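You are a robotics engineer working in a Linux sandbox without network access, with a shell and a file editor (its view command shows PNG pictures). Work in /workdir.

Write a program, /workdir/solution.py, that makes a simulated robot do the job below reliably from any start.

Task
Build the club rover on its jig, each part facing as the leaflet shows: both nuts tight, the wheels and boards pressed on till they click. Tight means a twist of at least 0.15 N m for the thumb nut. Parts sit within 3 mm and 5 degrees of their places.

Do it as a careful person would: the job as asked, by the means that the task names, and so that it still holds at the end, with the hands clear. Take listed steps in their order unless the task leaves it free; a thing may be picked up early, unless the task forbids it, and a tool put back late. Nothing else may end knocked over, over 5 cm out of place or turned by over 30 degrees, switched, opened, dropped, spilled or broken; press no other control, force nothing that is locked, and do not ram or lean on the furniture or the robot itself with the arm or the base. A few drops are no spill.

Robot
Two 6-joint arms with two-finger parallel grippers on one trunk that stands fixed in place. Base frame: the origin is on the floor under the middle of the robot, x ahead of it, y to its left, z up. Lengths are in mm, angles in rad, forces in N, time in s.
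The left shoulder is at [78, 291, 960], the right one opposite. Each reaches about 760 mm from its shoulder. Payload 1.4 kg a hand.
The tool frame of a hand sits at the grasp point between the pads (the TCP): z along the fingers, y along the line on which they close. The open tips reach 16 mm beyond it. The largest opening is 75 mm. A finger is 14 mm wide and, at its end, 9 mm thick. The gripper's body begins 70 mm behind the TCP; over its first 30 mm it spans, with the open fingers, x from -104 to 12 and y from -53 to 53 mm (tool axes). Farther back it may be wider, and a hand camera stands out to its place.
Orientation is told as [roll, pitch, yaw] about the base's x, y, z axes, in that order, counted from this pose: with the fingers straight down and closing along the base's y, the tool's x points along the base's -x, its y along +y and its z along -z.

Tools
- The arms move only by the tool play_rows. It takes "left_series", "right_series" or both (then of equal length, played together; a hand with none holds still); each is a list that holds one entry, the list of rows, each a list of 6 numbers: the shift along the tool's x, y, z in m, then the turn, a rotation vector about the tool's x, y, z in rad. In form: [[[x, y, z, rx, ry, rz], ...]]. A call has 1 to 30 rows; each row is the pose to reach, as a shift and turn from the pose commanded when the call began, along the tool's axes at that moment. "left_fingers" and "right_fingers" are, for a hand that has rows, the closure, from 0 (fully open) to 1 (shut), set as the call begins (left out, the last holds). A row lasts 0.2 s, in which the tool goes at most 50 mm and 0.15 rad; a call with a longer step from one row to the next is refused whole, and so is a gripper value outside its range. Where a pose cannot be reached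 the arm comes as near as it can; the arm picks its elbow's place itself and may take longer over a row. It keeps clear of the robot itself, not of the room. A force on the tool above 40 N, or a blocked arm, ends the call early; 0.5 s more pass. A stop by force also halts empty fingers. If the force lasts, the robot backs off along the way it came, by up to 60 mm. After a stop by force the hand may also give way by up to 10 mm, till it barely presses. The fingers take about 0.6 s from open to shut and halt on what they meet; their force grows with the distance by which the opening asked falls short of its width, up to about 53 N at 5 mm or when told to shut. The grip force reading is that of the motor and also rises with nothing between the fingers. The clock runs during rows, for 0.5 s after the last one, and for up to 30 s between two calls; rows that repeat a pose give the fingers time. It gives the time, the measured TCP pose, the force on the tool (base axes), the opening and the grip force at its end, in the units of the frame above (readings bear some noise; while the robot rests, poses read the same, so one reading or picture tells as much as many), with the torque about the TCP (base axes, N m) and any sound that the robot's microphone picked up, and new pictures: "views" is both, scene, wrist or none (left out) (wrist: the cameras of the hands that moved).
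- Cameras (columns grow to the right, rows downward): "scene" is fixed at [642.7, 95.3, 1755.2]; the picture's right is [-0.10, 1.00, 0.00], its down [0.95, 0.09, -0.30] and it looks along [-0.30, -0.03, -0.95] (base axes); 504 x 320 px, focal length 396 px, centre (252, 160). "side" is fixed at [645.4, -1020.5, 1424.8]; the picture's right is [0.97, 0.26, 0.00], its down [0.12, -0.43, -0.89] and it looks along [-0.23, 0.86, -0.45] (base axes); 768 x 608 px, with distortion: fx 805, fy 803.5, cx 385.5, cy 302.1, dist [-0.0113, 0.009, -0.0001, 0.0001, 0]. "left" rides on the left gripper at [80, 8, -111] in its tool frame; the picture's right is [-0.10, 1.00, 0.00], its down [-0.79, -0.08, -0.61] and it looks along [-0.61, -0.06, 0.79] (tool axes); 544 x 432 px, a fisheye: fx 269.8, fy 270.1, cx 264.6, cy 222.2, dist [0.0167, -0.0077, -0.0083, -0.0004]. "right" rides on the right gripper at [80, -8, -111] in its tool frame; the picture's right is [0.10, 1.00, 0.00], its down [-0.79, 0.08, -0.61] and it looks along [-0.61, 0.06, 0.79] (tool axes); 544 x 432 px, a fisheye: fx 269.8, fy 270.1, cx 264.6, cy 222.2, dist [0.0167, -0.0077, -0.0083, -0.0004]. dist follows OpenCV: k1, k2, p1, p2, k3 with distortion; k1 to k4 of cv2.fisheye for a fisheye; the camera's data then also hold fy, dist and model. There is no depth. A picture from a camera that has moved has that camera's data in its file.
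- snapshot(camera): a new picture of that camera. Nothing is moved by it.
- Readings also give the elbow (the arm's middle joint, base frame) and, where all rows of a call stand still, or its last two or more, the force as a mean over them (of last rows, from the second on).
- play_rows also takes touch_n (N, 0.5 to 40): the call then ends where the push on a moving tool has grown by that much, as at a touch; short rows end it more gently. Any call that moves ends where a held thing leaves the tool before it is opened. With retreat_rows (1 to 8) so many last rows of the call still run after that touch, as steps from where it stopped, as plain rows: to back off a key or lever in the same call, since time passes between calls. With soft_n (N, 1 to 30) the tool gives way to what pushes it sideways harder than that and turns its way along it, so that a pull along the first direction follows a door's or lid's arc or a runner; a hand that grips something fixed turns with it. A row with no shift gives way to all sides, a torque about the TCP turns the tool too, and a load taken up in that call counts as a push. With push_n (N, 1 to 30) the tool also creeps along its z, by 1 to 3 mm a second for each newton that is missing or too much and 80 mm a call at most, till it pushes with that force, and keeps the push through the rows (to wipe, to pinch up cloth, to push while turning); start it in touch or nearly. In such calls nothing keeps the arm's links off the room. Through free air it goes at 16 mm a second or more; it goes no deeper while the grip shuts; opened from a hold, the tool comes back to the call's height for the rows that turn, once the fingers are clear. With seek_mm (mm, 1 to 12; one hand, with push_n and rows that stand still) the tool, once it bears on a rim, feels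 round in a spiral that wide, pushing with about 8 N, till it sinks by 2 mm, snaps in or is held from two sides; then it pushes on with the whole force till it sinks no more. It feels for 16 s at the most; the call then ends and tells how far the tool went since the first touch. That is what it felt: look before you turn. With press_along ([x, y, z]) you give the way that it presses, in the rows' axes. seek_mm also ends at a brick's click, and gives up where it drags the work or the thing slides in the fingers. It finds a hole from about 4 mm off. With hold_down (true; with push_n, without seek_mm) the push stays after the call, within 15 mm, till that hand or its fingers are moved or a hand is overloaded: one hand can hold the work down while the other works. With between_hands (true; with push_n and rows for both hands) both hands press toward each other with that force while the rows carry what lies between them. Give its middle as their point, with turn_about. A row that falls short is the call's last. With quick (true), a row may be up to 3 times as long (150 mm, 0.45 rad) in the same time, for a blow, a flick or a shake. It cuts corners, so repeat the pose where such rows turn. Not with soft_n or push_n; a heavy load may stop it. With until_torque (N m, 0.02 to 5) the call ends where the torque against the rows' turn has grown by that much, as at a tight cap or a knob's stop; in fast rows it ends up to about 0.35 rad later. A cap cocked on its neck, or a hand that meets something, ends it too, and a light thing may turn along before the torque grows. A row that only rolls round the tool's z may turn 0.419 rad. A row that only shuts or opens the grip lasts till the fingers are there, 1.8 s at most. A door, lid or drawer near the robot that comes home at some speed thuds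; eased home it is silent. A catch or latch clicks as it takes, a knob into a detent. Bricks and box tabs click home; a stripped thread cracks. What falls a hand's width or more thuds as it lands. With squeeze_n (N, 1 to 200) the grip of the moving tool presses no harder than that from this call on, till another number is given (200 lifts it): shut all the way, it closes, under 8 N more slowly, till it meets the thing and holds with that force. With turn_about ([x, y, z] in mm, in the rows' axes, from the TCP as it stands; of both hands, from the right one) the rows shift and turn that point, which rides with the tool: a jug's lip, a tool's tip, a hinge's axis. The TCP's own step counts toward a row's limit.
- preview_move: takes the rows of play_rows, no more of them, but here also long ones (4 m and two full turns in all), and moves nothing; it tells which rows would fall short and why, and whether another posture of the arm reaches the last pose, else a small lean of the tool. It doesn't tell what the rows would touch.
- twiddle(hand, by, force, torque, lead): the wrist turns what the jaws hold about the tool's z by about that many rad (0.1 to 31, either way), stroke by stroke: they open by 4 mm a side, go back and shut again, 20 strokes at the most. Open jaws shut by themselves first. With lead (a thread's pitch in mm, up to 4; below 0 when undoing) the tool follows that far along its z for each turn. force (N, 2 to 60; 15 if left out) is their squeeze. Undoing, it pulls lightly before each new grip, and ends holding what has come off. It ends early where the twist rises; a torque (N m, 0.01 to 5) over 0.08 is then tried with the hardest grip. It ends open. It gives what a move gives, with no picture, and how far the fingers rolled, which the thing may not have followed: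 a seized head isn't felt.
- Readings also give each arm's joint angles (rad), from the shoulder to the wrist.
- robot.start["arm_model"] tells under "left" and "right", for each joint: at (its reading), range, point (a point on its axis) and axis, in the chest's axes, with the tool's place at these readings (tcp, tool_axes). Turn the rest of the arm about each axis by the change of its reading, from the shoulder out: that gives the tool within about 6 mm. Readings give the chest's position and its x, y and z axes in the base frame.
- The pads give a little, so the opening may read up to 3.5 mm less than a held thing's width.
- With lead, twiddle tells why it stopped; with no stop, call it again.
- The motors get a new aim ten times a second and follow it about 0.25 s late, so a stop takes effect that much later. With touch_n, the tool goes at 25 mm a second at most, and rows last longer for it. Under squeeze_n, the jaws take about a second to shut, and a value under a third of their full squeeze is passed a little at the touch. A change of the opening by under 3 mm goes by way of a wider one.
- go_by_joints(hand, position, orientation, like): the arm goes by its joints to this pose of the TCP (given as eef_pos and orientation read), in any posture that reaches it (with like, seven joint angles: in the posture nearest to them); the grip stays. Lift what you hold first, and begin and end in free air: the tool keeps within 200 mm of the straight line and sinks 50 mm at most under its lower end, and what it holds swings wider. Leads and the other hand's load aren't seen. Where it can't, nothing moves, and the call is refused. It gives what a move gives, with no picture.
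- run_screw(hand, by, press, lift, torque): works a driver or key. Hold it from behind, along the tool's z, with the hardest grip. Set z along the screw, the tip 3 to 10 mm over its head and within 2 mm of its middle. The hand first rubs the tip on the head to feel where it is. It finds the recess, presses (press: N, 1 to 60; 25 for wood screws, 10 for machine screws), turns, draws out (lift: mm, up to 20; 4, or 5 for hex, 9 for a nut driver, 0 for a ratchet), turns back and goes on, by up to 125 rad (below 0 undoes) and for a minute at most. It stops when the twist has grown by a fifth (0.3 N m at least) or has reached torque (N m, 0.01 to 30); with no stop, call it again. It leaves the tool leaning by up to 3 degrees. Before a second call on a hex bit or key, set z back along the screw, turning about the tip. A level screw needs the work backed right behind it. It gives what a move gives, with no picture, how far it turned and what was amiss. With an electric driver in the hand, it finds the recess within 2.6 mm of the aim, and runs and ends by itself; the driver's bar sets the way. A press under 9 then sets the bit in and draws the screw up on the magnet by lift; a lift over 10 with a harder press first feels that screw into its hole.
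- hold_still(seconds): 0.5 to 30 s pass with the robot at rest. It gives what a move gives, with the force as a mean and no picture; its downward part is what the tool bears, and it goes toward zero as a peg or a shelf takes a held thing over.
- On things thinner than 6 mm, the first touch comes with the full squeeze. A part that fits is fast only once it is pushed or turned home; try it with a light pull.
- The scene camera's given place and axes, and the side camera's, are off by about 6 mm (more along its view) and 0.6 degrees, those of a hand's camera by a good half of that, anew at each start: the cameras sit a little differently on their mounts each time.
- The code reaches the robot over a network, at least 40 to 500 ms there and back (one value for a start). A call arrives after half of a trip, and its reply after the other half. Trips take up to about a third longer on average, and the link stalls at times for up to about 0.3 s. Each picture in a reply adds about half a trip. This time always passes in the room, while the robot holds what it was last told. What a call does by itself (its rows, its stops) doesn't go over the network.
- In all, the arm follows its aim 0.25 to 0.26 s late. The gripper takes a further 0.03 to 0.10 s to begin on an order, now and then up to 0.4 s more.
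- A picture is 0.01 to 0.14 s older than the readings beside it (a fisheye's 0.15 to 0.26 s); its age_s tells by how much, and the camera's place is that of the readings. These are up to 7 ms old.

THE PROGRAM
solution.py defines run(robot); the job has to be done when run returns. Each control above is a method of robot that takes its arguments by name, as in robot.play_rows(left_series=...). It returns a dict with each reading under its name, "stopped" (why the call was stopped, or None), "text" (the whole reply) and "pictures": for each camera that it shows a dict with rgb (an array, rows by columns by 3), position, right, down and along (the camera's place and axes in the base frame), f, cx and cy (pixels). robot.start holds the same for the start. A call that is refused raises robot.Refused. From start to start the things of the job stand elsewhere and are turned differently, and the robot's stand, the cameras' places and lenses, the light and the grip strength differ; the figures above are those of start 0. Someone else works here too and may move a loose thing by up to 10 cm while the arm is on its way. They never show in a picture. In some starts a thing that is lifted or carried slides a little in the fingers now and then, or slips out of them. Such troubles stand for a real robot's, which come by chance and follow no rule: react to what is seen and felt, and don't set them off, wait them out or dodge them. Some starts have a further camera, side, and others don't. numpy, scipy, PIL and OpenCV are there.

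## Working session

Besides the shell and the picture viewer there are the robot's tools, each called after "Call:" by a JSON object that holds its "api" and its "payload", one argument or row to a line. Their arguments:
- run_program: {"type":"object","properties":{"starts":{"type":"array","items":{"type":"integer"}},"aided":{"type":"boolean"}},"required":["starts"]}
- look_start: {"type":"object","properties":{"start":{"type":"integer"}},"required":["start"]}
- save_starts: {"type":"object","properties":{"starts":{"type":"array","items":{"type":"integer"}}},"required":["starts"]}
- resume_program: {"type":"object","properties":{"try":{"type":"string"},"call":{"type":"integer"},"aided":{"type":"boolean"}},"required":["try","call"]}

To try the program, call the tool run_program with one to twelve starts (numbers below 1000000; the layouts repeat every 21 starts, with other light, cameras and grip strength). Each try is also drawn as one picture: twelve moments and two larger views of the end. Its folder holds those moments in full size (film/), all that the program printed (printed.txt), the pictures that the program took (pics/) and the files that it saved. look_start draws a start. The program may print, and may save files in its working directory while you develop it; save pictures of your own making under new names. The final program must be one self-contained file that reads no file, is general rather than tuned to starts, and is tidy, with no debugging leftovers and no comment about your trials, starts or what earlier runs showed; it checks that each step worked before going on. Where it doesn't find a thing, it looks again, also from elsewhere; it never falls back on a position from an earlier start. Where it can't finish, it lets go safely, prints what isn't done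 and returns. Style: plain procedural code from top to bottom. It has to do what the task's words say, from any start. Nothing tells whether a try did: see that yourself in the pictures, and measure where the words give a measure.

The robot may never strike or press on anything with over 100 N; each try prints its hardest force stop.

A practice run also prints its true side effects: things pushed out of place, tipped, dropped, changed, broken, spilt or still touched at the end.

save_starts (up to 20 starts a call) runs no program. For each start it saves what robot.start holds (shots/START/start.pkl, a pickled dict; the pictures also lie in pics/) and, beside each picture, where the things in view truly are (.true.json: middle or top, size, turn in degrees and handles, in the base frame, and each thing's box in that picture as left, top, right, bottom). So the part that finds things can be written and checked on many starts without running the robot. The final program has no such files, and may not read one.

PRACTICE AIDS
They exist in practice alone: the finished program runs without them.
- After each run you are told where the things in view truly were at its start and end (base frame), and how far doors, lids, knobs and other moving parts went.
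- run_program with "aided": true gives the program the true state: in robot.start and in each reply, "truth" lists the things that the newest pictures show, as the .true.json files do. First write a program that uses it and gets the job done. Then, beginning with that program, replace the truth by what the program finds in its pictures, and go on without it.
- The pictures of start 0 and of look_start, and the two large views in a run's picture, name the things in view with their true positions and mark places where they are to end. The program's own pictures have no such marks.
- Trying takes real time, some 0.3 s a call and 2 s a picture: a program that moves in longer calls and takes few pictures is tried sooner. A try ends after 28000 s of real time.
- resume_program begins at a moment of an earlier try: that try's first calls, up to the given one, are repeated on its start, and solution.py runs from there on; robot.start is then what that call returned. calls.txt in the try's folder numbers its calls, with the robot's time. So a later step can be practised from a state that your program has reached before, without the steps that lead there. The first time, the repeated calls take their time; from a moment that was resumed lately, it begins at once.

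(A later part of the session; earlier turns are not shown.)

```bash
cd /workdir/dev/src; cat a_geom.py b_solid.py
```

```text
"""Builds the club rover on its jig.

Lengths are in mm. Poses are 4 x 4 matrices in the jig frame unless said otherwise: its origin lies on the
floor under the middle of the chassis, x runs along the wheels' axle, y toward the leaflet and z up.
"""
from contextlib import suppress
from functools import lru_cache
from types import SimpleNamespace as Record

import cv2
import numpy as np
from scipy.optimize import least_squares
from scipy.spatial import ConvexHull
from scipy.spatial.transform import Rotation

HANDS = ("left", "right")
OTHER = {"left": "right", "right": "left"}
EYE = np.eye(4)
UP = np.array([0, 0, 1.0])


class Trouble(Exception):
    """A step did not work out as planned."""


# ---------------------------------------------------------------- poses

def shift(*xyz):
    pose = np.eye(4)
    pose[:3, 3] = np.ravel(xyz)
    return pose


def turn(axis, angle):
    """Pose (or stack of poses) turned about a coordinate axis."""
    angle = np.asarray(angle, float)
    pose = np.zeros(angle.shape + (4, 4))
    i, j = (axis + 1) % 3, (axis + 2) % 3
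    pose[..., axis, axis] = pose[..., 3, 3] = 1
    pose[..., i, i] = pose[..., j, j] = np.cos(angle)
    pose[..., j, i] = np.sin(angle)
    pose[..., i, j] = -np.sin(angle)
    return pose


def pose_of(axes, place):
    pose = shift(place)
    pose[:3, :3] = axes
    return pose


def inverse(pose):
    back = np.zeros_like(pose)
    back[..., :3, :3] = np.swapaxes(pose[..., :3, :3], -1, -2)
    back[..., :3, 3] = -(back[..., :3, :3] @ pose[..., :3, 3:])[..., 0]
    back[..., 3, 3] = 1
    return back


def from_step(step):
    """Pose from a shift and a rotation vector."""
    return pose_of(Rotation.from_rotvec(step[3:]).as_matrix(), step[:3])


def to_step(pose):
    return np.concatenate([pose[..., :3, 3], Rotation.from_matrix(pose[..., :3, :3]).as_rotvec()], -1)


def carry(pose, points):
    """Points moved by a pose, or by each of a stack of poses."""
    if pose.ndim == 2:
        return points @ pose[:3, :3].T + pose[:3, 3]
    return points @ np.swapaxes(pose[..., :3, :3], -1, -2) + pose[..., None, :3, 3]


def norm(vectors):
    return np.linalg.norm(vectors, axis=-1)


def unit(vector):
    return vector / (norm(vector)[..., None] + 1e-12)


def apart(a, b):
    """Distance and angle (degrees) between two poses."""
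    step = to_step(inverse(a) @ b)
    return norm(step[..., :3]), np.degrees(norm(step[..., 3:]))


# ---------------------------------------------------------------- the arms' geometry (robot's base frame)

ARM_FOOT = {"left": np.array([60.0, 300, 960]), "right": np.array([60.0, -300, 960])}
SHOULDER, UPPER_ARM, FOREARM, WRIST, HAND = 20.0, 264.0, (245.0, 0, 60.0), 74.0, (44.0, 0, 166.3)
JOINT_LOW = np.array([-2.5, -1.535, 0.035, -1.535, -1.535, -2.059])
JOINT_HIGH = np.array([2.5, 2.059, 3.054, 1.535, 1.535, 2.059])
FINGERS_DOWN = np.diag([-1.0, 1, -1])


def link_poses(hand, q):
    """Upper arm, forearm, both wrist links and tool at these joint angles."""
    upper = shift(ARM_FOOT[hand]) @ turn(2, q[..., 0]) @ shift(SHOULDER, 0, 0) @ turn(1, q[..., 1])
    fore = upper @ shift(0, 0, UPPER_ARM) @ turn(1, q[..., 2] - np.pi / 2)
    wrist = fore @ shift(FOREARM) @ turn(1, q[..., 3] + np.pi / 2)
    flange = wrist @ shift(0, 0, WRIST) @ turn(0, q[..., 4])
    return upper, fore, wrist, flange, flange @ turn(2, q[..., 5]) @ shift(HAND)


def tool_pose(hand, q):
    return link_poses(hand, q)[-1]


def joint_angles(hand, tool):
    """Joint angles for tool poses, and the room left to the nearest limit (negative: out of reach)."""
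    x, z = tool[..., :3, 0], tool[..., :3, 2]
    centre = tool[..., :3, 3] - HAND[0] * x - HAND[2] * z - ARM_FOOT[hand]
    swing = np.arctan2(centre[..., 1], centre[..., 0])
    cos, sin = np.cos(swing), np.sin(swing)
    pitch = np.arctan2(-z[..., 2], z[..., 0] * cos + z[..., 1] * sin)
    lean = np.arcsin(np.clip(z[..., 0] * sin - z[..., 1] * cos, -1, 1))
    out = np.hypot(centre[..., 0], centre[..., 1]) - SHOULDER - WRIST * np.cos(pitch)
    up = centre[..., 2] + WRIST * np.sin(pitch)
    span, fore = np.hypot(out, up), np.hypot(FOREARM[0], FOREARM[2])
    bend = np.arccos(np.clip((span ** 2 - UPPER_ARM ** 2 - fore ** 2) / (2 * UPPER_ARM * fore), -1, 1))
    shoulder = np.arctan2(out, up) - np.arctan2(fore * np.sin(bend), UPPER_ARM + fore * np.cos(bend))
    elbow = bend + np.arctan2(FOREARM[2], FOREARM[0])
    level = np.stack([-np.sin(pitch) * cos, -np.sin(pitch) * sin, -np.cos(pitch)], -1)
    roll = np.arctan2((np.cross(level, x) * z).sum(-1), (level * x).sum(-1))
    q = np.stack([swing, shoulder, elbow, pitch - shoulder - elbow + np.pi / 2, lean, roll], -1)
    room = np.minimum(q - JOINT_LOW, JOINT_HIGH - q).min(-1)
    return q, np.minimum(room, (UPPER_ARM + fore - span) / 100)


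def read_pose(reply, hand):
    axes = Rotation.from_euler("xyz", reply[hand + "_orientation"]).as_matrix() @ FINGERS_DOWN
    return pose_of(axes, reply[hand + "_eef_pos"])


def pointing(place, heading, tilt=0.0):
    """Tool pose with the fingers tilted from straight down toward a heading (both in degrees)."""
    return shift(place) @ turn(2, np.radians(heading)) @ turn(1, -np.radians(tilt)) @ pose_of(FINGERS_DOWN, (0, 0, 0))


# ---------------------------------------------------------------- cameras

def camera_pose(picture):
    u, _, v = np.linalg.svd(np.array([picture["right"], picture["down"], picture["along"]]).T)
    return pose_of(u @ v, picture["position"])


def project(view, points):
    """Pixels of points given in the camera's axes."""
    x, y, z = points[..., 0], points[..., 1], points[..., 2]
    if view.fisheye:
        radius = np.hypot(x, y) + 1e-9
        angle = np.arctan2(radius, z)
        scale = angle * np.polyval(view.bend, np.minimum(angle * angle, 1.9)) / radius
    else:
        z = np.maximum(z, 1)
        scale = np.polyval(view.bend, np.minimum((x * x + y * y) / (z * z), 1)) / z
    return np.stack([x * scale, y * scale], -1) * view.focal + view.centre


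def rays(view, pixels):
    """Unit rays through pixels, in the camera's axes."""
    flat = (pixels - view.centre) / view.focal
    radius = norm(flat)[..., None] + 1e-9
    angle = radius
    for _ in range(4):
        angle = radius / np.polyval(view.bend, np.minimum(angle * angle, 1.9))
    if not view.fisheye:
        angle = np.arctan(angle)
    return np.concatenate([flat / radius * np.sin(angle), np.cos(angle)], -1)


def in_picture(view, pixels):
    inside = ((pixels > 3) & (pixels < np.array(view.rgb.shape[1::-1]) - 4)).all(-1)
    return inside & (norm(pixels - view.centre) < view.focal[0]) if view.fisheye else inside


def sample(image, pixels):
    """Values of an image at a 2-D array of pixels."""
    return cv2.remap(image, pixels.astype(np.float32), None, cv2.INTER_LINEAR, borderMode=cv2.BORDER_REPLICATE)


def pixel_grid(view, pitch):
    rows, columns = view.rgb.shape[:2]
    grid = np.mgrid[pitch // 2:columns:pitch, pitch // 2:rows:pitch].reshape(2, -1).T
    return grid[in_picture(view, grid)]


def new_view(picture, pose):
    """A picture with its lens and the pose of its camera."""
    fisheye = picture.get("model") == "fisheye"
    k = list(picture["dist"]) if picture.get("dist") is not None else [0] * 5
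    view = Record(rgb=picture["rgb"], pose=pose, fisheye=fisheye, near=[], hand=None,
                  bend=k[3::-1] + [1] if fisheye else [k[4], k[1], k[0], 1],
                  focal=np.array([picture["f"], picture.get("fy") or picture["f"]]),
                  centre=np.array([picture["cx"], picture["cy"]]) - 0.5)
    set_gain(view, np.ones(3))
    return view


def set_gain(view, gain):
    view.gain = np.float32(gain)
    view.image = cv2.GaussianBlur(view.rgb * view.gain, (0, 0), 0.6)


# ---------------------------------------------------------------- painted convex solids

# Typical colour, and how widely the brightness varies.
PAINTS = {
    "mat": (82, 118, 101, 1), "wood": (158, 137, 92, 1), "table": (199, 204, 198, 1), "paper": (209, 211, 207, 1),
    "blue": (28, 59, 127, 1), "navy": (71, 98, 127, 1), "white": (195, 203, 205, 1.2), "socket": (48, 53, 60, 1),
    "slot": (34, 36, 37, 1), "stud": (90, 78, 47, 1.5), "steel": (120, 128, 124, 2.2), "grey": (58, 60, 66, 1.2),
    "black": (30, 31, 33, 1.1), "brass": (105, 83, 29, 2), "bore": (55, 42, 15, 1.3), "yellow": (225, 188, 28, 1.2),
    "red": (190, 35, 33, 1.1), "hole": (55, 35, 32, 1.5), "orange": (175, 74, 26, 1.3), "hub": (100, 106, 100, 1.4),
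    "cell": (43, 143, 77, 1.1), "copper": (180, 85, 45, 1.3), "green": (29, 90, 46, 1.1), "maroon": (142, 31, 28, 1.1),
    "trimmer": (45, 90, 185, 1), "teal": (25, 86, 92, 1.2), "mesh": (70, 76, 79, 1.2), "gold": (150, 135, 75, 1.6),
}
PAINT_INDEX = {name: index for index, name in enumerate(PAINTS)}


def tone(rgb):
    """Two hue values and the log of the brightness, scaled so that 1 is a typical spread."""
    red, green, blue = np.moveaxis(np.asarray(rgb, np.float32), -1, 0)
    total = red + green + blue + 60
    return np.stack([11 * (red - green) / total, 6.5 * (red + green - 2 * blue) / total, 2.2 * np.log(total)], -1)


COLOURS = np.array([paint[:3] for paint in PAINTS.values()], float)
TONES = tone(COLOURS)
TONE_SPREADS = np.array([(1, 1, paint[3]) for paint in PAINTS.values()], np.float32)


def likeness(tones, paint):
    """From 1 to 0: how well tones fit a paint. Paint -1 is unknown."""
    unlike = (((tones - TONES[paint]) / TONE_SPREADS[paint]) ** 2).sum(-1)
    return np.where(paint < 0, 0.5, 1 / (1 + unlike / 2.5))


def loft(paint, *rings):
    """Convex solid through rings of corners."""
    rings = np.array(rings, float)
    corners = rings.reshape(-1, 3)
    planes = ConvexHull(corners).equations
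    planes = planes[np.unique(planes.round(4) + 0.0, axis=0, return_index=True)[1]]
    edges = np.concatenate([np.stack([rings, np.roll(rings, 1, 1)], 2), np.stack([rings[:-1], rings[1:]], 2)])
    middle = (corners.min(0) + corners.max(0)) / 2
    return Record(paint=PAINT_INDEX[paint], planes=planes, edges=edges.reshape(-1, 2, 3), corners=corners,
                  middle=middle, radius=norm(corners - middle).max())


def box(paint, *spans):
    """Each span is a pair of bounds, or a width about zero."""
    x, y, z = [(-span / 2, span / 2) if np.isscalar(span) else span for span in spans]
    return loft(paint, *[[(x[0], y[0], h), (x[1], y[0], h), (x[1], y[1], h), (x[0], y[1], h)] for h in z])


def about(middle, width):
    return middle - width / 2, middle + width / 2


def rod(paint, axis, middle, *stations, sides=16):
    """Round solid along an axis; each station is a place on the axis and the diameter there."""
    angles = np.arange(sides) * 2 * np.pi / sides
    circle = np.c_[np.cos(angles), np.sin(angles)] * (1 + (np.pi / sides) ** 2 / 3) / 2
    return loft(paint, *[np.insert(circle * across + middle, axis, at, 1) for at, across in stations])


def moved(solid, pose):
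    normals = solid.planes[:, :3] @ pose[:3, :3].T
    return Record(paint=solid.paint, planes=np.c_[normals, solid.planes[:, 3] - normals @ pose[:3, 3]], edges=carry(pose, solid.edges),
                  corners=carry(pose, solid.corners), middle=carry(pose, solid.middle), radius=solid.radius)


def model(solids, pitch=2.0, counts=None):
    """Solids with points along their edges."""
    edges = np.concatenate([solid.edges for solid in solids])
    owner = np.repeat(np.arange(len(solids)), [len(solid.edges) for solid in solids])
    along = edges[:, 1] - edges[:, 0]
    if counts is None:
        counts = np.maximum(1, np.round(norm(along) / np.maximum(pitch, 0.35 * np.sqrt(norm(along))))).astype(int)
    edge = np.repeat(np.arange(len(edges)), counts)
    share = np.concatenate([(np.arange(count) + 0.5) / count for count in counts])
    return Record(solids=solids, counts=counts, points=edges[edge, 0] + along[edge] * share[:, None],
                  along=unit(along[edge]), owner=owner[edge], corners=np.concatenate([s.corners for s in solids]),
                  middles=np.array([s.middle for s in solids]), radii=np.array([s.radius for s in solids]))


def cast(scene, eye, directions):
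    """What rays from the pose `eye` meet in a list of (model, pose): depth, paint, index in the list, solid."""
    depth = np.full(len(directions), 1e4)
    paint, thing, piece = np.full((3, len(directions)), -1)
    for index, (shape, pose) in enumerate(scene):
        local = inverse(pose) @ eye
        origin, ways = local[:3, 3], directions @ local[:3, :3].T
        toward = shape.middles - origin
        tangent = (toward ** 2).sum(1) - shape.radii ** 2
        passes = (toward @ ways.T > np.sqrt(np.maximum(tangent, 0))[:, None]) | (tangent < 0)[:, None]
        for number in np.flatnonzero(passes.any(1)):
            solid, chosen = shape.solids[number], np.flatnonzero(passes[number])
            slope = solid.planes[:, :3] @ ways[chosen].T + 1e-12
            reach = -(solid.planes[:, :3] @ origin + solid.planes[:, 3])[:, None] / slope
            enters, leaves = np.where(slope < 0, reach, -1e9).max(0), np.where(slope > 0, reach, 1e9).min(0)
            hit = (enters < leaves) & (enters > 0) & (enters < depth[chosen])
            chosen = chosen[hit]
            depth[chosen], paint[chosen], thing[chosen], piece[chosen] = enters[hit], solid.paint, index, number
    return depth, paint, thing, piece


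def distance_to(shape, points):
    """Lower bound of each point's distance from a model; negative inside."""
    return np.min([(points @ s.planes[:, :3].T + s.planes[:, 3]).max(-1) for s in shape.solids], 0)
```

```bash
cd /workdir/dev/src; cat c_models.py c_parts.py
```

```text
# ---------------------------------------------------------------- the bench, the chassis and the gripper

TABLE, MAT, DECK = 740.0, 750.0, 773.6
SIDES = (-1, 1)
STUD = (27.3, 56.15)
STUD_TOP, SOCKET_TOP = DECK + 40.3, DECK + 8.4
BATTERY_BAY, MOTOR_BAY = (0.0, 47.75), (46.55, 46.2)
CONTROLLER_SOCKET, SONAR_SOCKET, LINE_SOCKET = (18.16, -20.8), (0.0, -59.1), (0.0, -80.3)


def frame(paint, x, y, z, wall):
    return [box(paint, (x[0], x[0] + wall), y, z), box(paint, (x[1] - wall, x[1]), y, z),
            box(paint, (x[0] + wall, x[1] - wall), (y[0], y[0] + wall), z),
            box(paint, (x[0] + wall, x[1] - wall), (y[1] - wall, y[1]), z)]


def socket(x, y, width, length):
    return [box("socket", about(x, width), about(y, length), (DECK, SOCKET_TOP)),
            box("slot", about(x, width - 4.9), about(y, length - 4.9), (SOCKET_TOP, SOCKET_TOP + 0.02))]


def chassis_solids():
    walls = (DECK, DECK + 5.5)
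    solids = [box("blue", 120, 172, (DECK - 1.8, DECK))]
    solids += frame("white", (-19, 19), about(BATTERY_BAY[1], 64.3), walls, 2.37)
    solids += socket(*SONAR_SOCKET, 15.9, 7.3) + socket(*LINE_SOCKET, 26.05, 7.3)
    for side in SIDES:
        stud = (side * STUD[0], STUD[1])
        solids += frame("white", about(side * MOTOR_BAY[0], 24.9), about(MOTOR_BAY[1], 71.35), walls, 2.37)
        solids += socket(side * CONTROLLER_SOCKET[0], CONTROLLER_SOCKET[1], 7.3, 44.05)
        solids += [rod("stud", 2, stud, (DECK, 7.6), (DECK + 22.4, 7.6), sides=12),
                   rod("steel", 2, stud, (DECK + 22.4, 4.7), (STUD_TOP, 4.7), sides=12)]
    return solids


def bench_solids():
    """The table, both work boards and the wooden blocks that are fixed to the green one."""
    block = 765.5
    solids = [box("table", (-500, 620), (-204.3, 560), (TABLE - 30, TABLE)),
              box("wood", 720, (-164.9, 144.9), (TABLE, MAT - 0.02)), box("mat", 712.5, (-161.1, 141.1), (MAT - 1, MAT)),
              box("wood", (366.2, 606), (65.9, 486), (TABLE, MAT - 0.02)), box("navy", (370, 602), (69.7, 482), (MAT - 1, MAT)),
              box("paper", (-346.2, -245.5), (-159.3, -144.8), (MAT, MAT + 0.2)),
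              box("wood", about(260.4, 89), (-79.6, 99.8), (MAT, block))]
    for x, y, width, length in ((242.2, 61.2, 2.6, 41.3), (278.6, 61.2, 2.6, 41.3), (260.4, -9.5, 10.8, 2.6), (260.4, -71.7, 20.8, 2.6)):
        solids.append(box("slot", about(x, width), about(y, length), (block, block + 0.02)))
    for side in SIDES:
        solids += [box("wood", about(side * 64.85, 7.5), (-49.8, -15.4), (MAT, 772.7)),
                   box("wood", about(side * 47.8, 14.4), (87, 92.3), (MAT, 772.3)),
                   box("wood", about(side * 48.7, 12.3), (-93.5, -88.2), (MAT, 772.7)),
                   box("wood", about(side * 48, 14.8), 172, (MAT, 771.6)),
                   box("wood", about(side * 160.8, 29.4), about(65.5, 58.2), (MAT, 760.2)),
                   box("wood", about(-260.8 + side * 35.1, 7.4), about(-80, 39.4), (MAT, 757.8))]
    return solids


def finger_solids(gap):
    """Both fingers in the tool's frame. Each section: z, x from and to, thickness at both of these."""
    sections = ((15.5, -4.6, 5.8, 2.7, 2.7), (6.3, -13.6, 6.1, 3.4, 4.3), (-12, -26.8, 6.3, 4, 7.3), (-38.4, -60, 6.3, 4, 18.3))
    solids = []
    for side in SIDES:
        rings = [[(x, side * (gap / 2 + y), z) for x, y in ((back, 0), (front, 0), (front, thick), (back, thin))]
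                 for z, back, front, thin, thick in sections]
        solids += [loft("grey", near, far) for near, far in zip(rings, rings[1:])]
    return solids


BENCH = model(bench_solids(), 3)
CHASSIS = model(chassis_solids(), 2)
SETTING = model(BENCH.solids + CHASSIS.solids, 3)
PALM = model([box("grey", (-104, 12), 130, (-111, -44)), box("grey", (-70, 6), 125, (-44, -38.4))])


# ---------------------------------------------------------------- the parts, each in the axes that it has when built in

def battery_solids():
    solids = [box("black", 31.8, 57.6, (-10, -2))] + frame("black", (-15.9, 15.9), (-28.8, 28.8), (-2, 5.3), 1.5)
    for side in SIDES:
        solids += [rod("cell", 1, (side * 7.4, 1.5), (-side * 24.9, 14.4), (side * 12.8, 14.4)),
                   rod("copper", 1, (side * 7.4, 1.5), (side * 12.8, 14.4), (side * 24.9, 14.4))]
    return solids


def bevelled(paint, width, height, bevel, y):
    x, z = width / 2, height / 2
    ring = [(x, z - bevel), (x - bevel, z), (bevel - x, z), (-x, z - bevel)]
    ring += [(-a, -b) for a, b in ring]
    return loft(paint, *[[(a, at, b) for a, b in ring] for at in y])


def motor_solids():
    return [bevelled("yellow", 18.8, 21.8, 1, (-3.7, 32)), box("yellow", 8.6, (-15, -3.7), 21.6),
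            bevelled("steel", 15, 18.8, 3.4, (-27, -3.7)), bevelled("black", 16.3, 18.7, 1, (-31.2, -27)),
            rod("white", 0, (SHAFT_Y, 0), (9.4, 7.5), (15, 7.5), sides=12),
            rod("white", 0, (SHAFT_Y, 0), (15, 4.7), (22.8, 4.7), sides=12)]


def clamp_solids():
    return [box("red", 108, 22, 8)] + [rod("hole", 2, (side * 27.1, 0), (-4.02, 6.3), (4.02, 6.3), sides=12) for side in SIDES]


def nut_solids():
    return [rod("brass", 2, (0, 0), (-2, 22.7), (6.4, 22.7), (7, 21.5), sides=24), rod("brass", 2, (0, 0), (-7, 13), (-2, 13)),
            rod("bore", 2, (0, 0), (-7.02, 5.5), (7.02, 5.5), sides=10)]


def wheel_solids():
    return [rod("black", 0, (0, 0), (-8, 52), (-6, 56), (6, 56), (8, 52), sides=32),
            rod("orange", 0, (0, 0), (0, 41.7), (8.02, 41.7), sides=24), rod("hub", 0, (0, 0), (-8.02, 41.4), (0, 41.4), sides=24)]


def controller_solids():
    solids = [box("green", 43.9, 52, (-1.6, 0)), box("steel", 12.7, (10, 25.5), (0, 9)),
              box("black", 12.9, about(-6.1, 12.9), (0, 1.5)), box("red", about(12, 4.6), about(-18.2, 4.6), (0, 2.8))]
    for side in SIDES:
        x = side * CONTROLLER_SOCKET[0]
        solids += [box("black", about(x, 6.8), 42.5, (-8.6, -1.6)), box("gold", about(x, 0.8), 39, (-14.7, -8.6))]
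    return solids


def line_sensor_solids():
    return [box("maroon", 75.8, 28.7, (-1.6, 0)), box("black", 75.6, (-14, -2.9), (-24.6, -1.6)),
            box("black", 24.2, about(10.7, 6.5), (-8.6, -1.6)), box("gold", 19, about(10.7, 0.8), (-14.7, -8.6))
            ] + [box("trimmer", about(14 * place, 4.7), about(-7.6, 4.7), (0, 2.9)) for place in range(-2, 3)]


def sonar_solids():
    solids = [box("teal", 45, 1.6, 20.6), box("black", 14, 6.5, (-15.4, -8.5)), box("gold", 9.2, 0.8, (-21.5, -15.4))]
    for side in SIDES:
        solids += [rod("steel", 1, (side * 13, 0), (-12.6, 15.6), (-0.8, 15.6)),
                   rod("mesh", 1, (side * 13, 0), (-12.62, 12.3), (-12, 12.3))]
    return solids


# The room that the gripper takes. A finger's steps: z from and to, back edge, thickness. The body's blocks: x, half width, z.
FINGER_STEPS = ((5.5, 16, -7, 9), (-13, 5.5, -31, 10), (-30, -13, -52, 17), (-44, -30, -62, 22))
BODY_BLOCKS = (((-104, 12), 55, (-100, -44)), ((-95, 5), 50, (-200, -100)), ((66, 95), 22, (-136, -106)), ((12, 66), 12, (-130, -112)))


def pad_points(gap, outside=True):
    """Points on the bulk of both fingers, or on their inner faces alone, in the tool's frame."""
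    points = []
    for start, end, back, thick in FINGER_STEPS:
        for z in np.arange(end, start, -6.2 if end > 0 else -9):
            for x in np.linspace(back, 7, int((7 - back) / (4.6 - min(z, 0) / 8)) + 1):
                points += [(x, side * (gap / 2 + y * thick), z) for side in SIDES for y in ((0, 0.5, 1) if outside else (0,))]
    return np.array(points)


def body_points(gap):
    """Points on the gripper's body, its camera and the wrist, in the tool's frame."""
    points = []
    for x, y, z in BODY_BLOCKS:
        y = max(y, gap / 2 + 27) if y > 50 else y
        counts = [int((b - a) / 22) + 2 for a, b in (x, (-y, y), z)]
        grid = np.stack(np.meshgrid(*[np.linspace(0, 1, count) for count in counts]), -1).reshape(-1, 3)
        grid = grid[((grid == 0) | (grid == 1)).any(1)]
        points.append(grid * (x[1] - x[0], 2 * y, z[1] - z[0]) + (x[0], -y, z[0]))
    return np.concatenate(points)


@lru_cache(None)
def gripper_room(width):
    """The room that a gripper takes as it opens a little from this width."""
    solids = [box("grey", x, 2 * y + 10 * (y > 50), z) for x, y, z in BODY_BLOCKS]
    solids += [box("grey", (back, 7), sorted((side * width / 2, side * (width / 2 + thick + 4))), (start, end))
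               for start, end, back, thick in FINGER_STEPS for side in SIDES]
    return model(solids, 50)


def grasps_of(shape, pinches):
    """Tool poses in a part's frame, their widths and costs. A pinch is an axis, a width and spots to hold."""
    poses, widths, costs = [], [], []
    for axis, width, spots in pinches:
        skin = np.r_[pad_points(width + 1.5, False), pad_points(width + 9, False)]
        for rank, spot in enumerate(spots):
            for way in SIDES:
                start = pose_of(np.roll(np.diag([1.0, way, way]), axis - 1, 0), spot)
                for depth in (4, 8, 12):
                    tools = start @ turn(1, np.radians(np.arange(0, 360, 5))) @ shift(0, 0, -depth)
                    tools = tools[distance_to(shape, carry(tools, skin)).min(1) > 0]
                    tools = tools[distance_to(shape, carry(tools, body_points(width)[::3])).min(1) > 6]
                    poses += list(tools)
                    widths += [width] * len(tools)
                    costs += [0.5 * rank / len(spots) + (depth / 12) ** 2 * 0.5] * len(tools)
    return Record(poses=np.array(poses), widths=np.array(widths), costs=np.array(costs))


def resting_poses(shape, turns):
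    """The ways in which a part can lie on a level floor through the origin, each with the angle that tips it over."""
    volumes = np.array([ConvexHull(solid.corners).volume for solid in shape.solids])
    weight_at = volumes @ shape.middles / volumes.sum()
    rests = []
    for plane in np.unique(ConvexHull(shape.corners).equations.round(5), axis=0):
        axes = Rotation.align_vectors([(0, 0, -1)], [plane[:3]])[0].as_matrix()
        height = -(plane[:3] @ weight_at + plane[3])
        pose = pose_of(axes, (0, 0, height)) @ shift(-weight_at)
        corners = carry(pose, shape.corners)
        margin = -ConvexHull(corners[corners[:, 2] < 0.1, :2], qhull_options="QJ").equations[:, 2].max()
        rests.append(Record(pose=pose, tipping=np.degrees(np.arctan2(margin, height))))
    kept = []
    for rest in sorted(rests, key=lambda rest: -rest.tipping):
        if rest.tipping > 1 and all(((other.pose @ turns)[:, 2, :3] @ rest.pose[2, :3]).max() < 0.985 for other in kept):
            kept.append(rest)
    return kept


def new_kind(name, solids, telling, pinches, turns=(EYE,), round_about=None):
    """`turns` leave the part as it is; a round part may turn freely about one axis."""
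    shape = model(solids, 1.5)
    if round_about is not None:
        turns = turn(round_about, np.radians(np.arange(0, 360, 15)))
    return Record(name=name, shape=shape, turns=np.array(turns), round_about=round_about, pinches=pinches, grasps=None,
                  telling=telling.split(), looks=None,
                  rests=resting_poses(shape, np.array(turns)),
                  middle=(shape.corners.min(0) + shape.corners.max(0)) / 2, radius=np.ptp(shape.corners, axis=0).max() / 2)


SHAFT_Y = 20.3
HALF_TURNS = [turn(axis, np.pi) for axis in range(3)]
BATTERY = new_kind("battery holder", battery_solids(), "cell copper", [(0, 32, [(0, y, z) for y in (0, -12, -20, -26) for z in (1, 3)]), (1, 57.5, [(0, 0, 1)])],
                   (EYE, HALF_TURNS[2]))
MOTOR = new_kind("motor", motor_solids(), "yellow", [(0, 18.8, [(0, y, z) for y in (0, -13, -20, -25, -29) for z in (1.5, -2)]), (2, 22.2, [(0, 4, 0)])])
CLAMP = new_kind("clamp", clamp_solids(), "red", [(1, 22, [(x, 0, 0) for x in (0, 12, -12, 44, -44)])], [EYE] + HALF_TURNS)
NUT = new_kind("thumb nut", nut_solids(), "brass", [(1, 22.7, [(0, 0, 3), (0, 0, 5)])], round_about=2)
WHEEL = new_kind("wheel", wheel_solids(), "black orange", [(1, 56, [(0, 0, 0), (3, 0, 0)]), (0, 16, [(0, 0, 24)])], round_about=0)
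CONTROLLER = new_kind("controller", controller_solids(), "green", [(0, 43.9, [(0, 0, -1), (0, -8, -1)]), (1, 52, [(0, 0, -1)])])
LINE_SENSOR = new_kind("line sensor", line_sensor_solids(), "maroon", [(1, 28.7, [(x, 0, -2) for x in (0, 14, -14, 28, -28)]),
                                                              (2, 24.6, [(x, -8.5, -12.3) for x in (7, -7, 21, -21, 34, -34)])])
SONAR = new_kind("sonar", sonar_solids(), "teal", [(0, 45, [(0, -1, 2), (0, -1, 6)]), (1, 13.4, [(13, -5.9, 2), (-13, -5.9, 2)]),
                                           (2, 20.6, [(16, 0, 0), (-16, 0, 0)]), (2, 15.6, [(13, -8.5, 0), (-13, -8.5, 0)])])


def new_parts():
    """The parts in the leaflet's order, each with its place, the way that it goes in and how far."""
    def part(kind, home, stroke, drop, way=(0, 0, -1), side=0, plug=(0, 0, 0), foot=None):
        return Record(kind=kind, name={-1: "left ", 0: "", 1: "right "}[side] + kind.name, home=home, stroke=stroke, drop=drop,
                      way=np.array(way, float), side=side, plug=np.array(plug, float), foot=foot,
                      clicks=kind in (WHEEL, CONTROLLER, LINE_SENSOR, SONAR), pose=None, done=False, tries=0)
    axle, board = DECK + 11.2, SOCKET_TOP + 8.6
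    parts = [part(BATTERY, shift(*BATTERY_BAY, DECK + 10), 5.5, 2, foot=(16, 29, 10))]
    parts += [part(MOTOR, shift(side * MOTOR_BAY[0], MOTOR_BAY[1], axle) @ turn(1, np.pi * (side < 0)), 5.5, 2, side=side,
                   foot=(9.4, 32.3, 11.2)) for side in SIDES]
    parts += [part(CLAMP, shift(0, STUD[1], DECK + 26.4), 18, 7)]
    parts += [part(NUT, shift(side * STUD[0], STUD[1], DECK + 37.4), 10, 4, side=side) for side in SIDES]
    parts += [part(WHEEL, shift(side * 69.0, MOTOR_BAY[1] + SHAFT_Y, axle) @ turn(2, np.pi * (side < 0)), 8, 0, (-side, 0, 0), side)
              for side in SIDES]
    parts += [part(CONTROLLER, shift(0, CONTROLLER_SOCKET[1], board), 6, 2, plug=(0, 0, -14)),
              part(LINE_SENSOR, shift(0, LINE_SOCKET[1] - 10.7, board), 6, 2, plug=(0, 10.7, -14)),
              part(SONAR, shift(*SONAR_SOCKET, SOCKET_TOP + 15.4), 6, 0, plug=(0, 0, -21))]
    return parts
```

```bash
cd /workdir/dev/src; cat d_track.py e_calib.py g_clear.py
```

```text
# ---------------------------------------------------------------- fitting a model's edges to pictures

def outline(view, shape, pose, others):
    """The visible edge points with different paints on their sides: indices, pixels, normals and those paints."""
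    local = inverse(view.pose) @ pose
    points = carry(local, shape.points)
    pixels, depth = project(view, points), norm(points)
    along = project(view, points + 0.2 * shape.along @ local[:3, :3].T) - pixels
    index = np.flatnonzero(in_picture(view, pixels) & (points[:, 2] > 10) & (norm(along) * depth > 0.05 * view.focal[0]))
    pixels, normals = pixels[index], unit(along[index, ::-1] * (-1, 1))
    met = cast([(shape, pose)] + others, view.pose, rays(view, np.r_[pixels - 0.4 * normals, pixels + 0.4 * normals]))
    reach, paint, thing, piece = [values.reshape(2, -1) for values in met]
    seen = ((thing == 0) & (piece == shape.owner[index])).any(0) & (paint[0] != paint[1])
    seen &= reach.min(0) > depth[index] * (1 - 3 / view.focal[0])
    return index[seen], pixels[seen], normals[seen], paint[:, seen]


def edge_candidates(view, shape, pose, others, reach):
    """For each outline point, the three best edges of the picture within `reach` pixels across it."""
    index, pixels, normals, paint = outline(view, shape, pose, others + view.near)
    if not len(index):
        return index, pixels, normals, np.zeros((0, 3)), np.zeros((0, 3))
    steps = np.arange(-reach - 2, reach + 2.01, 0.5)
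    across, along = pixels[:, None] + steps[:, None] * normals[:, None], normals[:, None, ::-1] * (1, -1)
    colour = sum(sample(view.image, across + side * along) for side in (-1, 0, 1)) / 3
    slope, tones = norm(colour[:, 2:] - colour[:, :-2])[:, 2:-2], tone(colour)
    first, second = paint[:, :, None]
    change = tones[:, 6:] - tones[:, :-6]
    agrees = np.where((first < 0) | (second < 0), 0.7, (unit(change) * unit(TONES[second] - TONES[first])).sum(-1))
    power = np.clip(agrees, 0, 1) * np.minimum(norm(change) / 1.5, 1)
    power *= np.sqrt(likeness(tones[:, :-6], first) * likeness(tones[:, 6:], second))
    before, here, after = slope[:, :-2], slope[:, 1:-1], slope[:, 2:]
    power = power[:, 1:-1] * ((here > before) & (here >= after) & (here > 2.5))
    offset = steps[4:-4] + 0.25 * (before - after) / np.minimum(before + after - 2 * here, -1e-6)
    best = np.argsort(-power, 1)[:, :3]
    return index, pixels, normals, np.take_along_axis(offset, best, 1), np.take_along_axis(power, best, 1)


def pull_of_edges(at, offsets, power, sigma):
    """How far each outline point should move, and how sure that is."""
    weight = power * np.exp(-0.5 * np.minimum(((offsets - at[:, None]) / sigma) ** 2, 50))
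    total = weight.sum(1)
    return (weight * (offsets - at[:, None])).sum(1) / (total + 1e-9), total / (total + 0.15)


def fit_edges(shape, pose, views, others, spread, reaches, pivot=EYE, prior=None):
    """Refines a pose. `spread` is the doubt about the prior, as a step of the frame `pivot` of the model.

    Gives the pose, the share of the outline that was found, its number of points and the pose's information.
    """
    prior = pose if prior is None else prior
    belief = np.linalg.inv(spread if np.ndim(spread) == 2 else np.diag(np.square(spread, dtype=float)))
    sizes = np.array([0.1, 0.1, 0.1, 0.001, 0.001, 0.001])
    nudges = np.array([EYE] + [pivot @ from_step(step) @ inverse(pivot) for step in np.diag(sizes)])
    for reach in reaches:
        found = [edge_candidates(view, shape, pose, others, reach) for view in views]
        for sigma in np.geomspace(max(0.6 * reach, 0.8), max(0.12 * reach, 0.6), 6):
            information, pull = belief.copy(), -belief @ to_step(inverse(prior @ pivot) @ pose @ pivot)
            sure = count = 0
            for view, (index, pixels, normals, offsets, power) in zip(views, found):
                moved = project(view, carry(inverse(view.pose) @ pose @ nudges, shape.points[index]))
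                at = ((moved - pixels) * normals).sum(-1)
                slopes = (at[1:] - at[0]) / sizes[:, None]
                wanted, weight = pull_of_edges(at[0], offsets, power, sigma)
                sure, count = sure + weight.sum(), count + len(weight)
                weighted = slopes * weight / (1.5 * sigma) ** 2
                information += weighted @ slopes.T
                pull += weighted @ wanted
            pose = pose @ pivot @ from_step(np.linalg.solve(information, pull)) @ inverse(pivot)
    return Record(pose=pose, score=sure / max(count, 1), count=count, information=information)


# ---------------------------------------------------------------- where the hands truly are
#
# The readings miss the true pose by degrees. For each arm a Kalman filter learns the errors from the poses at which
# its camera sees the bench: stand (6), joint zeros (6), sag (3), camera mount (6) and a local remainder (6).

STAND, ZEROS, SAG, MOUNT, LOCAL = slice(0, 6), slice(6, 12), slice(12, 15), slice(15, 21), slice(21, 27)
LOCAL_DOUBT = np.array([0.8] * 3 + [0.0025] * 3)
FIRST_DOUBT = np.r_[12, 12, 4, 0.01, 0.015, 0.02, [0.035] * 6, [0.015] * 3, [2.5] * 3, [0.006] * 3, LOCAL_DOUBT]
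SIGHT_DOUBT = np.array([0.15] * 3 + [0.0006] * 3)


def stand_pose(job, arm, errors):
    foot = shift(ARM_FOOT[arm.hand])
    return inverse(job.jig) @ foot @ from_step(errors[STAND]) @ inverse(foot)


def joint_errors(q, errors):
    upper, fore = np.sin(q[..., 1]), np.sin(q[..., 1] + q[..., 2] - 0.24)
    hand = np.sin(q[..., 1:4].sum(-1))
    sag = np.zeros(q.shape)
    sag[..., 1:4] = np.stack([0.6 * upper + 0.4 * fore, fore + 0.5 * hand, hand], -1) * errors[SAG]
    return errors[ZEROS] + sag


def true_tool(job, arm, q, errors=None):
    """Where the tool is when the joints read q."""
    errors = arm.errors if errors is None else errors
    return stand_pose(job, arm, errors) @ tool_pose(arm.hand, q + joint_errors(q, errors)) @ from_step(errors[LOCAL])


def solve(job, arm, tools):
    """The joint readings at which the tool truly is at these poses, and the room left to the limits."""
    wanted = inverse(stand_pose(job, arm, arm.errors)) @ tools @ inverse(from_step(arm.errors[LOCAL]))
    true_q, room = joint_angles(arm.hand, wanted)
    q = true_q - joint_errors(true_q - joint_errors(true_q, arm.errors), arm.errors)
    return q, np.minimum(room, joint_angles(arm.hand, tool_pose(arm.hand, q))[1] - (q[..., 2] < 0.3))


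def mount_pose(arm, errors=None):
    return arm.mount @ from_step((arm.errors if errors is None else errors)[MOUNT])


def expected_camera(job, arm):
    """The camera's pose by the filter, and how each error would move it."""
    def camera(errors):
        return true_tool(job, arm, arm.q, errors) @ mount_pose(arm, errors)
    sizes = FIRST_DOUBT / 100
    pose = camera(arm.errors)
    return pose, (to_step(inverse(pose) @ np.array([camera(arm.errors + step) for step in np.diag(sizes)])) / sizes[:, None]).T


def learn(arm, slopes, surprise, noise):
    gain = arm.doubt @ slopes.T @ np.linalg.inv(slopes @ arm.doubt @ slopes.T + noise)
    arm.errors = arm.errors + gain @ surprise
    arm.doubt = arm.doubt - gain @ slopes @ arm.doubt


def forget_locally(arm):
    """The local remainder fades as the arm moves on."""
    keep = np.ones(len(FIRST_DOUBT))
    keep[LOCAL] = 0.9 * np.exp(-norm(arm.q - arm.q_seen) / 0.4)
    arm.errors, arm.q_seen = arm.errors * keep, arm.q
    arm.doubt = arm.doubt * np.outer(keep, keep) + np.diag((1.00002 - keep ** 2) * FIRST_DOUBT ** 2)


def painted_points(view, scene, pitch):
    """Points of the first model of a scene as a grid of pixels sees them, with their paints and pixels."""
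    pixels = pixel_grid(view, pitch)
    ways = rays(view, pixels)
    depth, paint, thing, _ = cast(scene + view.near, view.pose, ways)
    seen = thing == 0
    return carry(view.pose, ways[seen] * depth[seen, None]), paint[seen], pixels[seen]


def colour_match(view, points, paint, poses):
    """How well painted points match the picture at each pose of a stack."""
    pixels = project(view, carry(inverse(view.pose) @ poses, points))
    return np.where(in_picture(view, pixels), likeness(tone(sample(view.image, pixels)), paint), 0.4).mean(-1)


def balance_colours(view, scene):
    """Evens out the camera's exposure and cast by the green mat, or by whatever else is known."""
    _, paint, pixels = painted_points(view, scene, 9)
    seen = view.rgb[pixels[:, 1], pixels[:, 0]] + 1.0
    ratio = COLOURS[paint] / seen
    on_mat = (paint == PAINT_INDEX["mat"]) & (seen[:, 1] > 1.1 * seen[:, 0]) & (seen[:, 1] > seen[:, 2])
    if on_mat.sum() > 30:
        set_gain(view, np.median(ratio[on_mat], 0))
    elif len(ratio) > 30:
        set_gain(view, view.gain * np.median(ratio[:, 1]) / view.gain[1])


def find_jig(picture):
    """The jig's pose in the base frame from the fixed camera overhead, and how well it matches."""
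    view = new_view(picture, camera_pose(picture))
    set_gain(view, 125 / view.rgb.mean((0, 1)) ** 0.5 / view.rgb.mean() ** 0.5)
    floor = np.mgrid[-420:421:28, -200:201:20].reshape(2, -1).T
    floor = np.r_[floor, np.mgrid[-50:51:12, -80:81:14].reshape(2, -1).T, np.mgrid[225:300:14, -70:91:20].reshape(2, -1).T]
    ways = np.c_[floor, np.full(len(floor), -5000)]
    depth, paint, _, _ = cast([(SETTING, EYE)], shift(0, 0, MAT + 5000), unit(ways))
    points = unit(ways) * depth[:, None] + (0, 0, MAT + 5000)
    best, spans = np.array([480.0, 30, -np.pi / 2]), np.array([160, 260, 1.3])
    for counts in ((9, 14, 19), (7, 7, 7), (7, 7, 7)):
        tried = best + np.stack(np.meshgrid(*[np.linspace(-1, 1, n) for n in counts]), -1).reshape(-1, 3) * spans
        poses = turn(2, tried[:, 2])
        poses[:, :2, 3] = tried[:, :2]
        chosen = colour_match(view, points, paint, poses).argmax()
        best, spans, jig = tried[chosen], 2.4 * spans / np.array(counts), poses[chosen]
        balance_colours(view, [(SETTING, jig)])
    found = fit_edges(SETTING, jig, [view], [], (15, 15, 0.01, 1e-5, 1e-5, 0.05), (6, 3, 2))
    return found.pose, found.score


def aim_roughly(view, setting, doubt):
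    """Turns a view's camera to where the bench's colours match best."""
    for span in (3 * doubt, 0.8 * doubt):
        points, paint, _ = painted_points(view, [(setting, EYE)], 14)
        if len(points) < 30:
            return
        turns = np.tile(EYE, (7 ** 3, 1, 1))
        turns[:, :3, :3] = Rotation.from_rotvec(np.mgrid[-1:1:7j, -1:1:7j, -1:1:7j].reshape(3, -1).T * span).as_matrix()
        match = colour_match(view, points, paint, view.pose @ inverse(turns) @ inverse(view.pose))
        place_view(view, view.pose @ turns[match.argmax()])
        balance_colours(view, [(setting, EYE)])


def place_view(view, pose):
    """Moves a view's camera, and with it the gripper in front of it."""
    view.near = [(shape, pose @ inverse(view.pose) @ at) for shape, at in view.near]
    view.pose = pose


def known_parts(job, but=None):
    return [(part.kind.shape, part.pose) for part in job.parts if part.pose is not None and part is not but]


def hand_view(job, arm, picture):
    """Places a hand camera's picture by the bench in it, and lets the arm's filter learn from that."""
    forget_locally(arm)
    expected, slopes = expected_camera(job, arm)
    doubt = slopes @ arm.doubt @ slopes.T
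    view = new_view(picture, expected)
    tool = expected @ inverse(mount_pose(arm))
    view.hand, view.near = arm.hand, [(PALM, tool), (model(finger_solids(arm.gap), 20), tool)]
    set_gain(view, arm.gain)
    others = known_parts(job)
    balance_colours(view, [(job.setting, EYE)] + others)
    angle = np.sqrt(np.diag(doubt)[3:].max() + np.diag(doubt)[:3].max() / 250 ** 2)
    if angle > 0.015:
        aim_roughly(view, job.setting, min(angle, 0.05))
    reaches = (10, 5, 2) if angle > 0.008 else (5, 2)
    found = fit_edges(job.setting, EYE, [view], others, 4 * doubt, reaches, expected, view.pose @ inverse(expected))
    view.score = found.score
    view.sure = found.score > 0.25 and found.score * found.count > 40
    if view.sure:
        seen = found.information - np.linalg.inv(4 * doubt) + np.diag([1e-4] * 3 + [1.0] * 3)
        step = to_step(inverse(expected) @ inverse(found.pose) @ view.pose)
        learn(arm, slopes, np.linalg.solve(seen, found.information @ step), 12 * np.linalg.inv(seen) + np.diag(SIGHT_DOUBT ** 2))
        arm.gain = view.gain
    place_view(view, true_tool(job, arm, arm.q) @ mount_pose(arm))
    return view


def calibrate_mount(arm, views):
    """Learns how the camera sits on the gripper from the open fingers in its pictures."""
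    seen = [Record(**{**vars(view), "pose": mount_pose(arm), "near": [(PALM, EYE)]}) for view in views]
    found = fit_edges(model(finger_solids(arm.gap), 1.5), EYE, seen, [], np.diag(FIRST_DOUBT[MOUNT] ** 2), (12, 6, 3, 2), seen[0].pose)
    if found.score > 0.3:
        step = to_step(inverse(seen[0].pose) @ inverse(found.pose) @ seen[0].pose)
        noise = np.linalg.inv(found.information) * len(views) + np.diag(SIGHT_DOUBT ** 2)
        learn(arm, np.eye(len(FIRST_DOUBT))[MOUNT], step, noise)
    return found.score > 0.3


def new_arm(reply, hand):
    read = read_pose(reply, hand)
    q = joint_angles(hand, read)[0]
    return Record(hand=hand, aim=read, lost=True, q=q, q_seen=q, gap=reply[hand + "_finger_gap"], held=None, grip=None, lead=np.zeros(6),
                  errors=np.zeros(len(FIRST_DOUBT)), doubt=np.diag(FIRST_DOUBT ** 2), gain=np.ones(3),
                  mount=inverse(read) @ camera_pose(reply["pictures"][hand]))


# ---------------------------------------------------------------- keeping clear

STANDOFF = 35.0
MAP_CORNER, MAP_SIZE = np.array([-700, -620]), (1400, 1100)
ROBOT_PLATE = model([box("grey", (-200, 180), 930, (800, 858))] + [
    rod("grey", 2, ARM_FOOT[hand][:2], (858, 130), (1010, 130), sides=8) for hand in HANDS], 50)
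STUD_ROOM = model([rod("steel", 2, (side * STUD[0], STUD[1]), (DECK, 13), (STUD_TOP + 1, 13), sides=8) for side in SIDES], 50)
OBSTACLES = model([box("paper", 500, (184 + 6 * n, 400), (TABLE, TABLE + 12 * n + 6)) for n in range(23)] + [
    box("black", (400, 640), (75, 500), (TABLE, 800)), box("black", (-520, -385), (85, 300), (TABLE, 753))], 50)


def height_map(job, without=()):
    """Heights of all that stands on the bench, a cell a millimetre: with a small margin and with a wider one."""
    things = [(job.setting, EYE), (STUD_ROOM, job.chassis), (OBSTACLES, EYE), (ROBOT_PLATE, inverse(job.jig))]
    things += [(part.kind.shape, part.pose) for part in job.parts if part.pose is not None and not any(part is p for p in without)]
    tops = [carry(pose, solid.corners) for shape, pose in things for solid in shape.solids]
    heights = np.full(MAP_SIZE[::-1], TABLE, np.float32)
    for corners in sorted(tops, key=lambda corners: corners[:, 2].max()):
        outline_ = cv2.convexHull(np.round(corners[:, :2] - MAP_CORNER).astype(np.int32))
        cv2.fillConvexPoly(heights, outline_, float(max(TABLE, corners[:, 2].max())))
    return [cv2.dilate(heights, np.ones((size, size))) for size in (1, 7, 25)]


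def clearance(heights, poses, points):
    """Least height above the map of points that ride on each pose."""
    places = carry(poses.astype(np.float32), points.astype(np.float32))
    cells = np.clip((places[..., :2] - MAP_CORNER + 0.5).astype(np.int32), 0, np.array(MAP_SIZE) - 1)
    return (places[..., 2] - heights[cells[..., 1], cells[..., 0]]).min(-1)


def opening_for(width):
    return min(75.0, width + 14)


def reach_cost(job, arm, tools):
    q, room = solve(job, arm, tools)
    return np.where(room > 0.035, 0.06 / np.maximum(room, 0.01), np.inf)


def grasp_table(job, arm, grasps, poses, maps, slack, lift):
    """The cost of each grasp on a part at each of these poses (infinite: it can't be had), and the tool's poses.

    The fingers need `slack` of room on each side, and the hand must also reach the pose shifted by `lift`.
    """
    tools = poses[:, None] @ grasps.poses
    cost = np.where(tools[..., 2, 2] < -0.45, grasps.costs + 1 + tools[..., 2, 2], np.inf)
    for change in (lambda t: t, lambda t: shift(lift) @ t, lambda t: t @ shift(0, 0, -STANDOFF)):
        left = np.isfinite(cost)
        cost[left] += reach_cost(job, arm, change(tools[left])) / 3
    for width in np.unique(grasps.widths):
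        for points, tight, wide, need in hand_hull(width, slack):
            left = np.isfinite(cost) & (grasps.widths == width)
            if left.any():
                cost[left] += np.where(clearance(maps[tight], tools[left], points) > need, 0, np.inf)
                left &= np.isfinite(cost)
                cost[left] += np.clip(1 - clearance(maps[wide], tools[left], points) / (4 * need), 0, 1) * 0.7
    return cost, tools


@lru_cache(None)
def hand_hull(width, slack):
    """Points on the gripper's body and on its fingers, each with the maps to check them on and the room they need."""
    gap = min(75, width + 2 * slack)
    return (body_points(gap), 1, 2, 3), (np.r_[pad_points(gap), pad_points(width, False)[:30]], 0, 1, 1)


def grasp_costs(job, arm, grasps, poses, maps, slack=5, lift=(0, 0, 25)):
    """For each grasp its least cost on a part at any of these poses, and the part's pose that gives it."""
    cost = grasp_table(job, arm, grasps, poses, maps, slack, lift)[0]
    return cost.min(0), poses[cost.argmin(0)]
```

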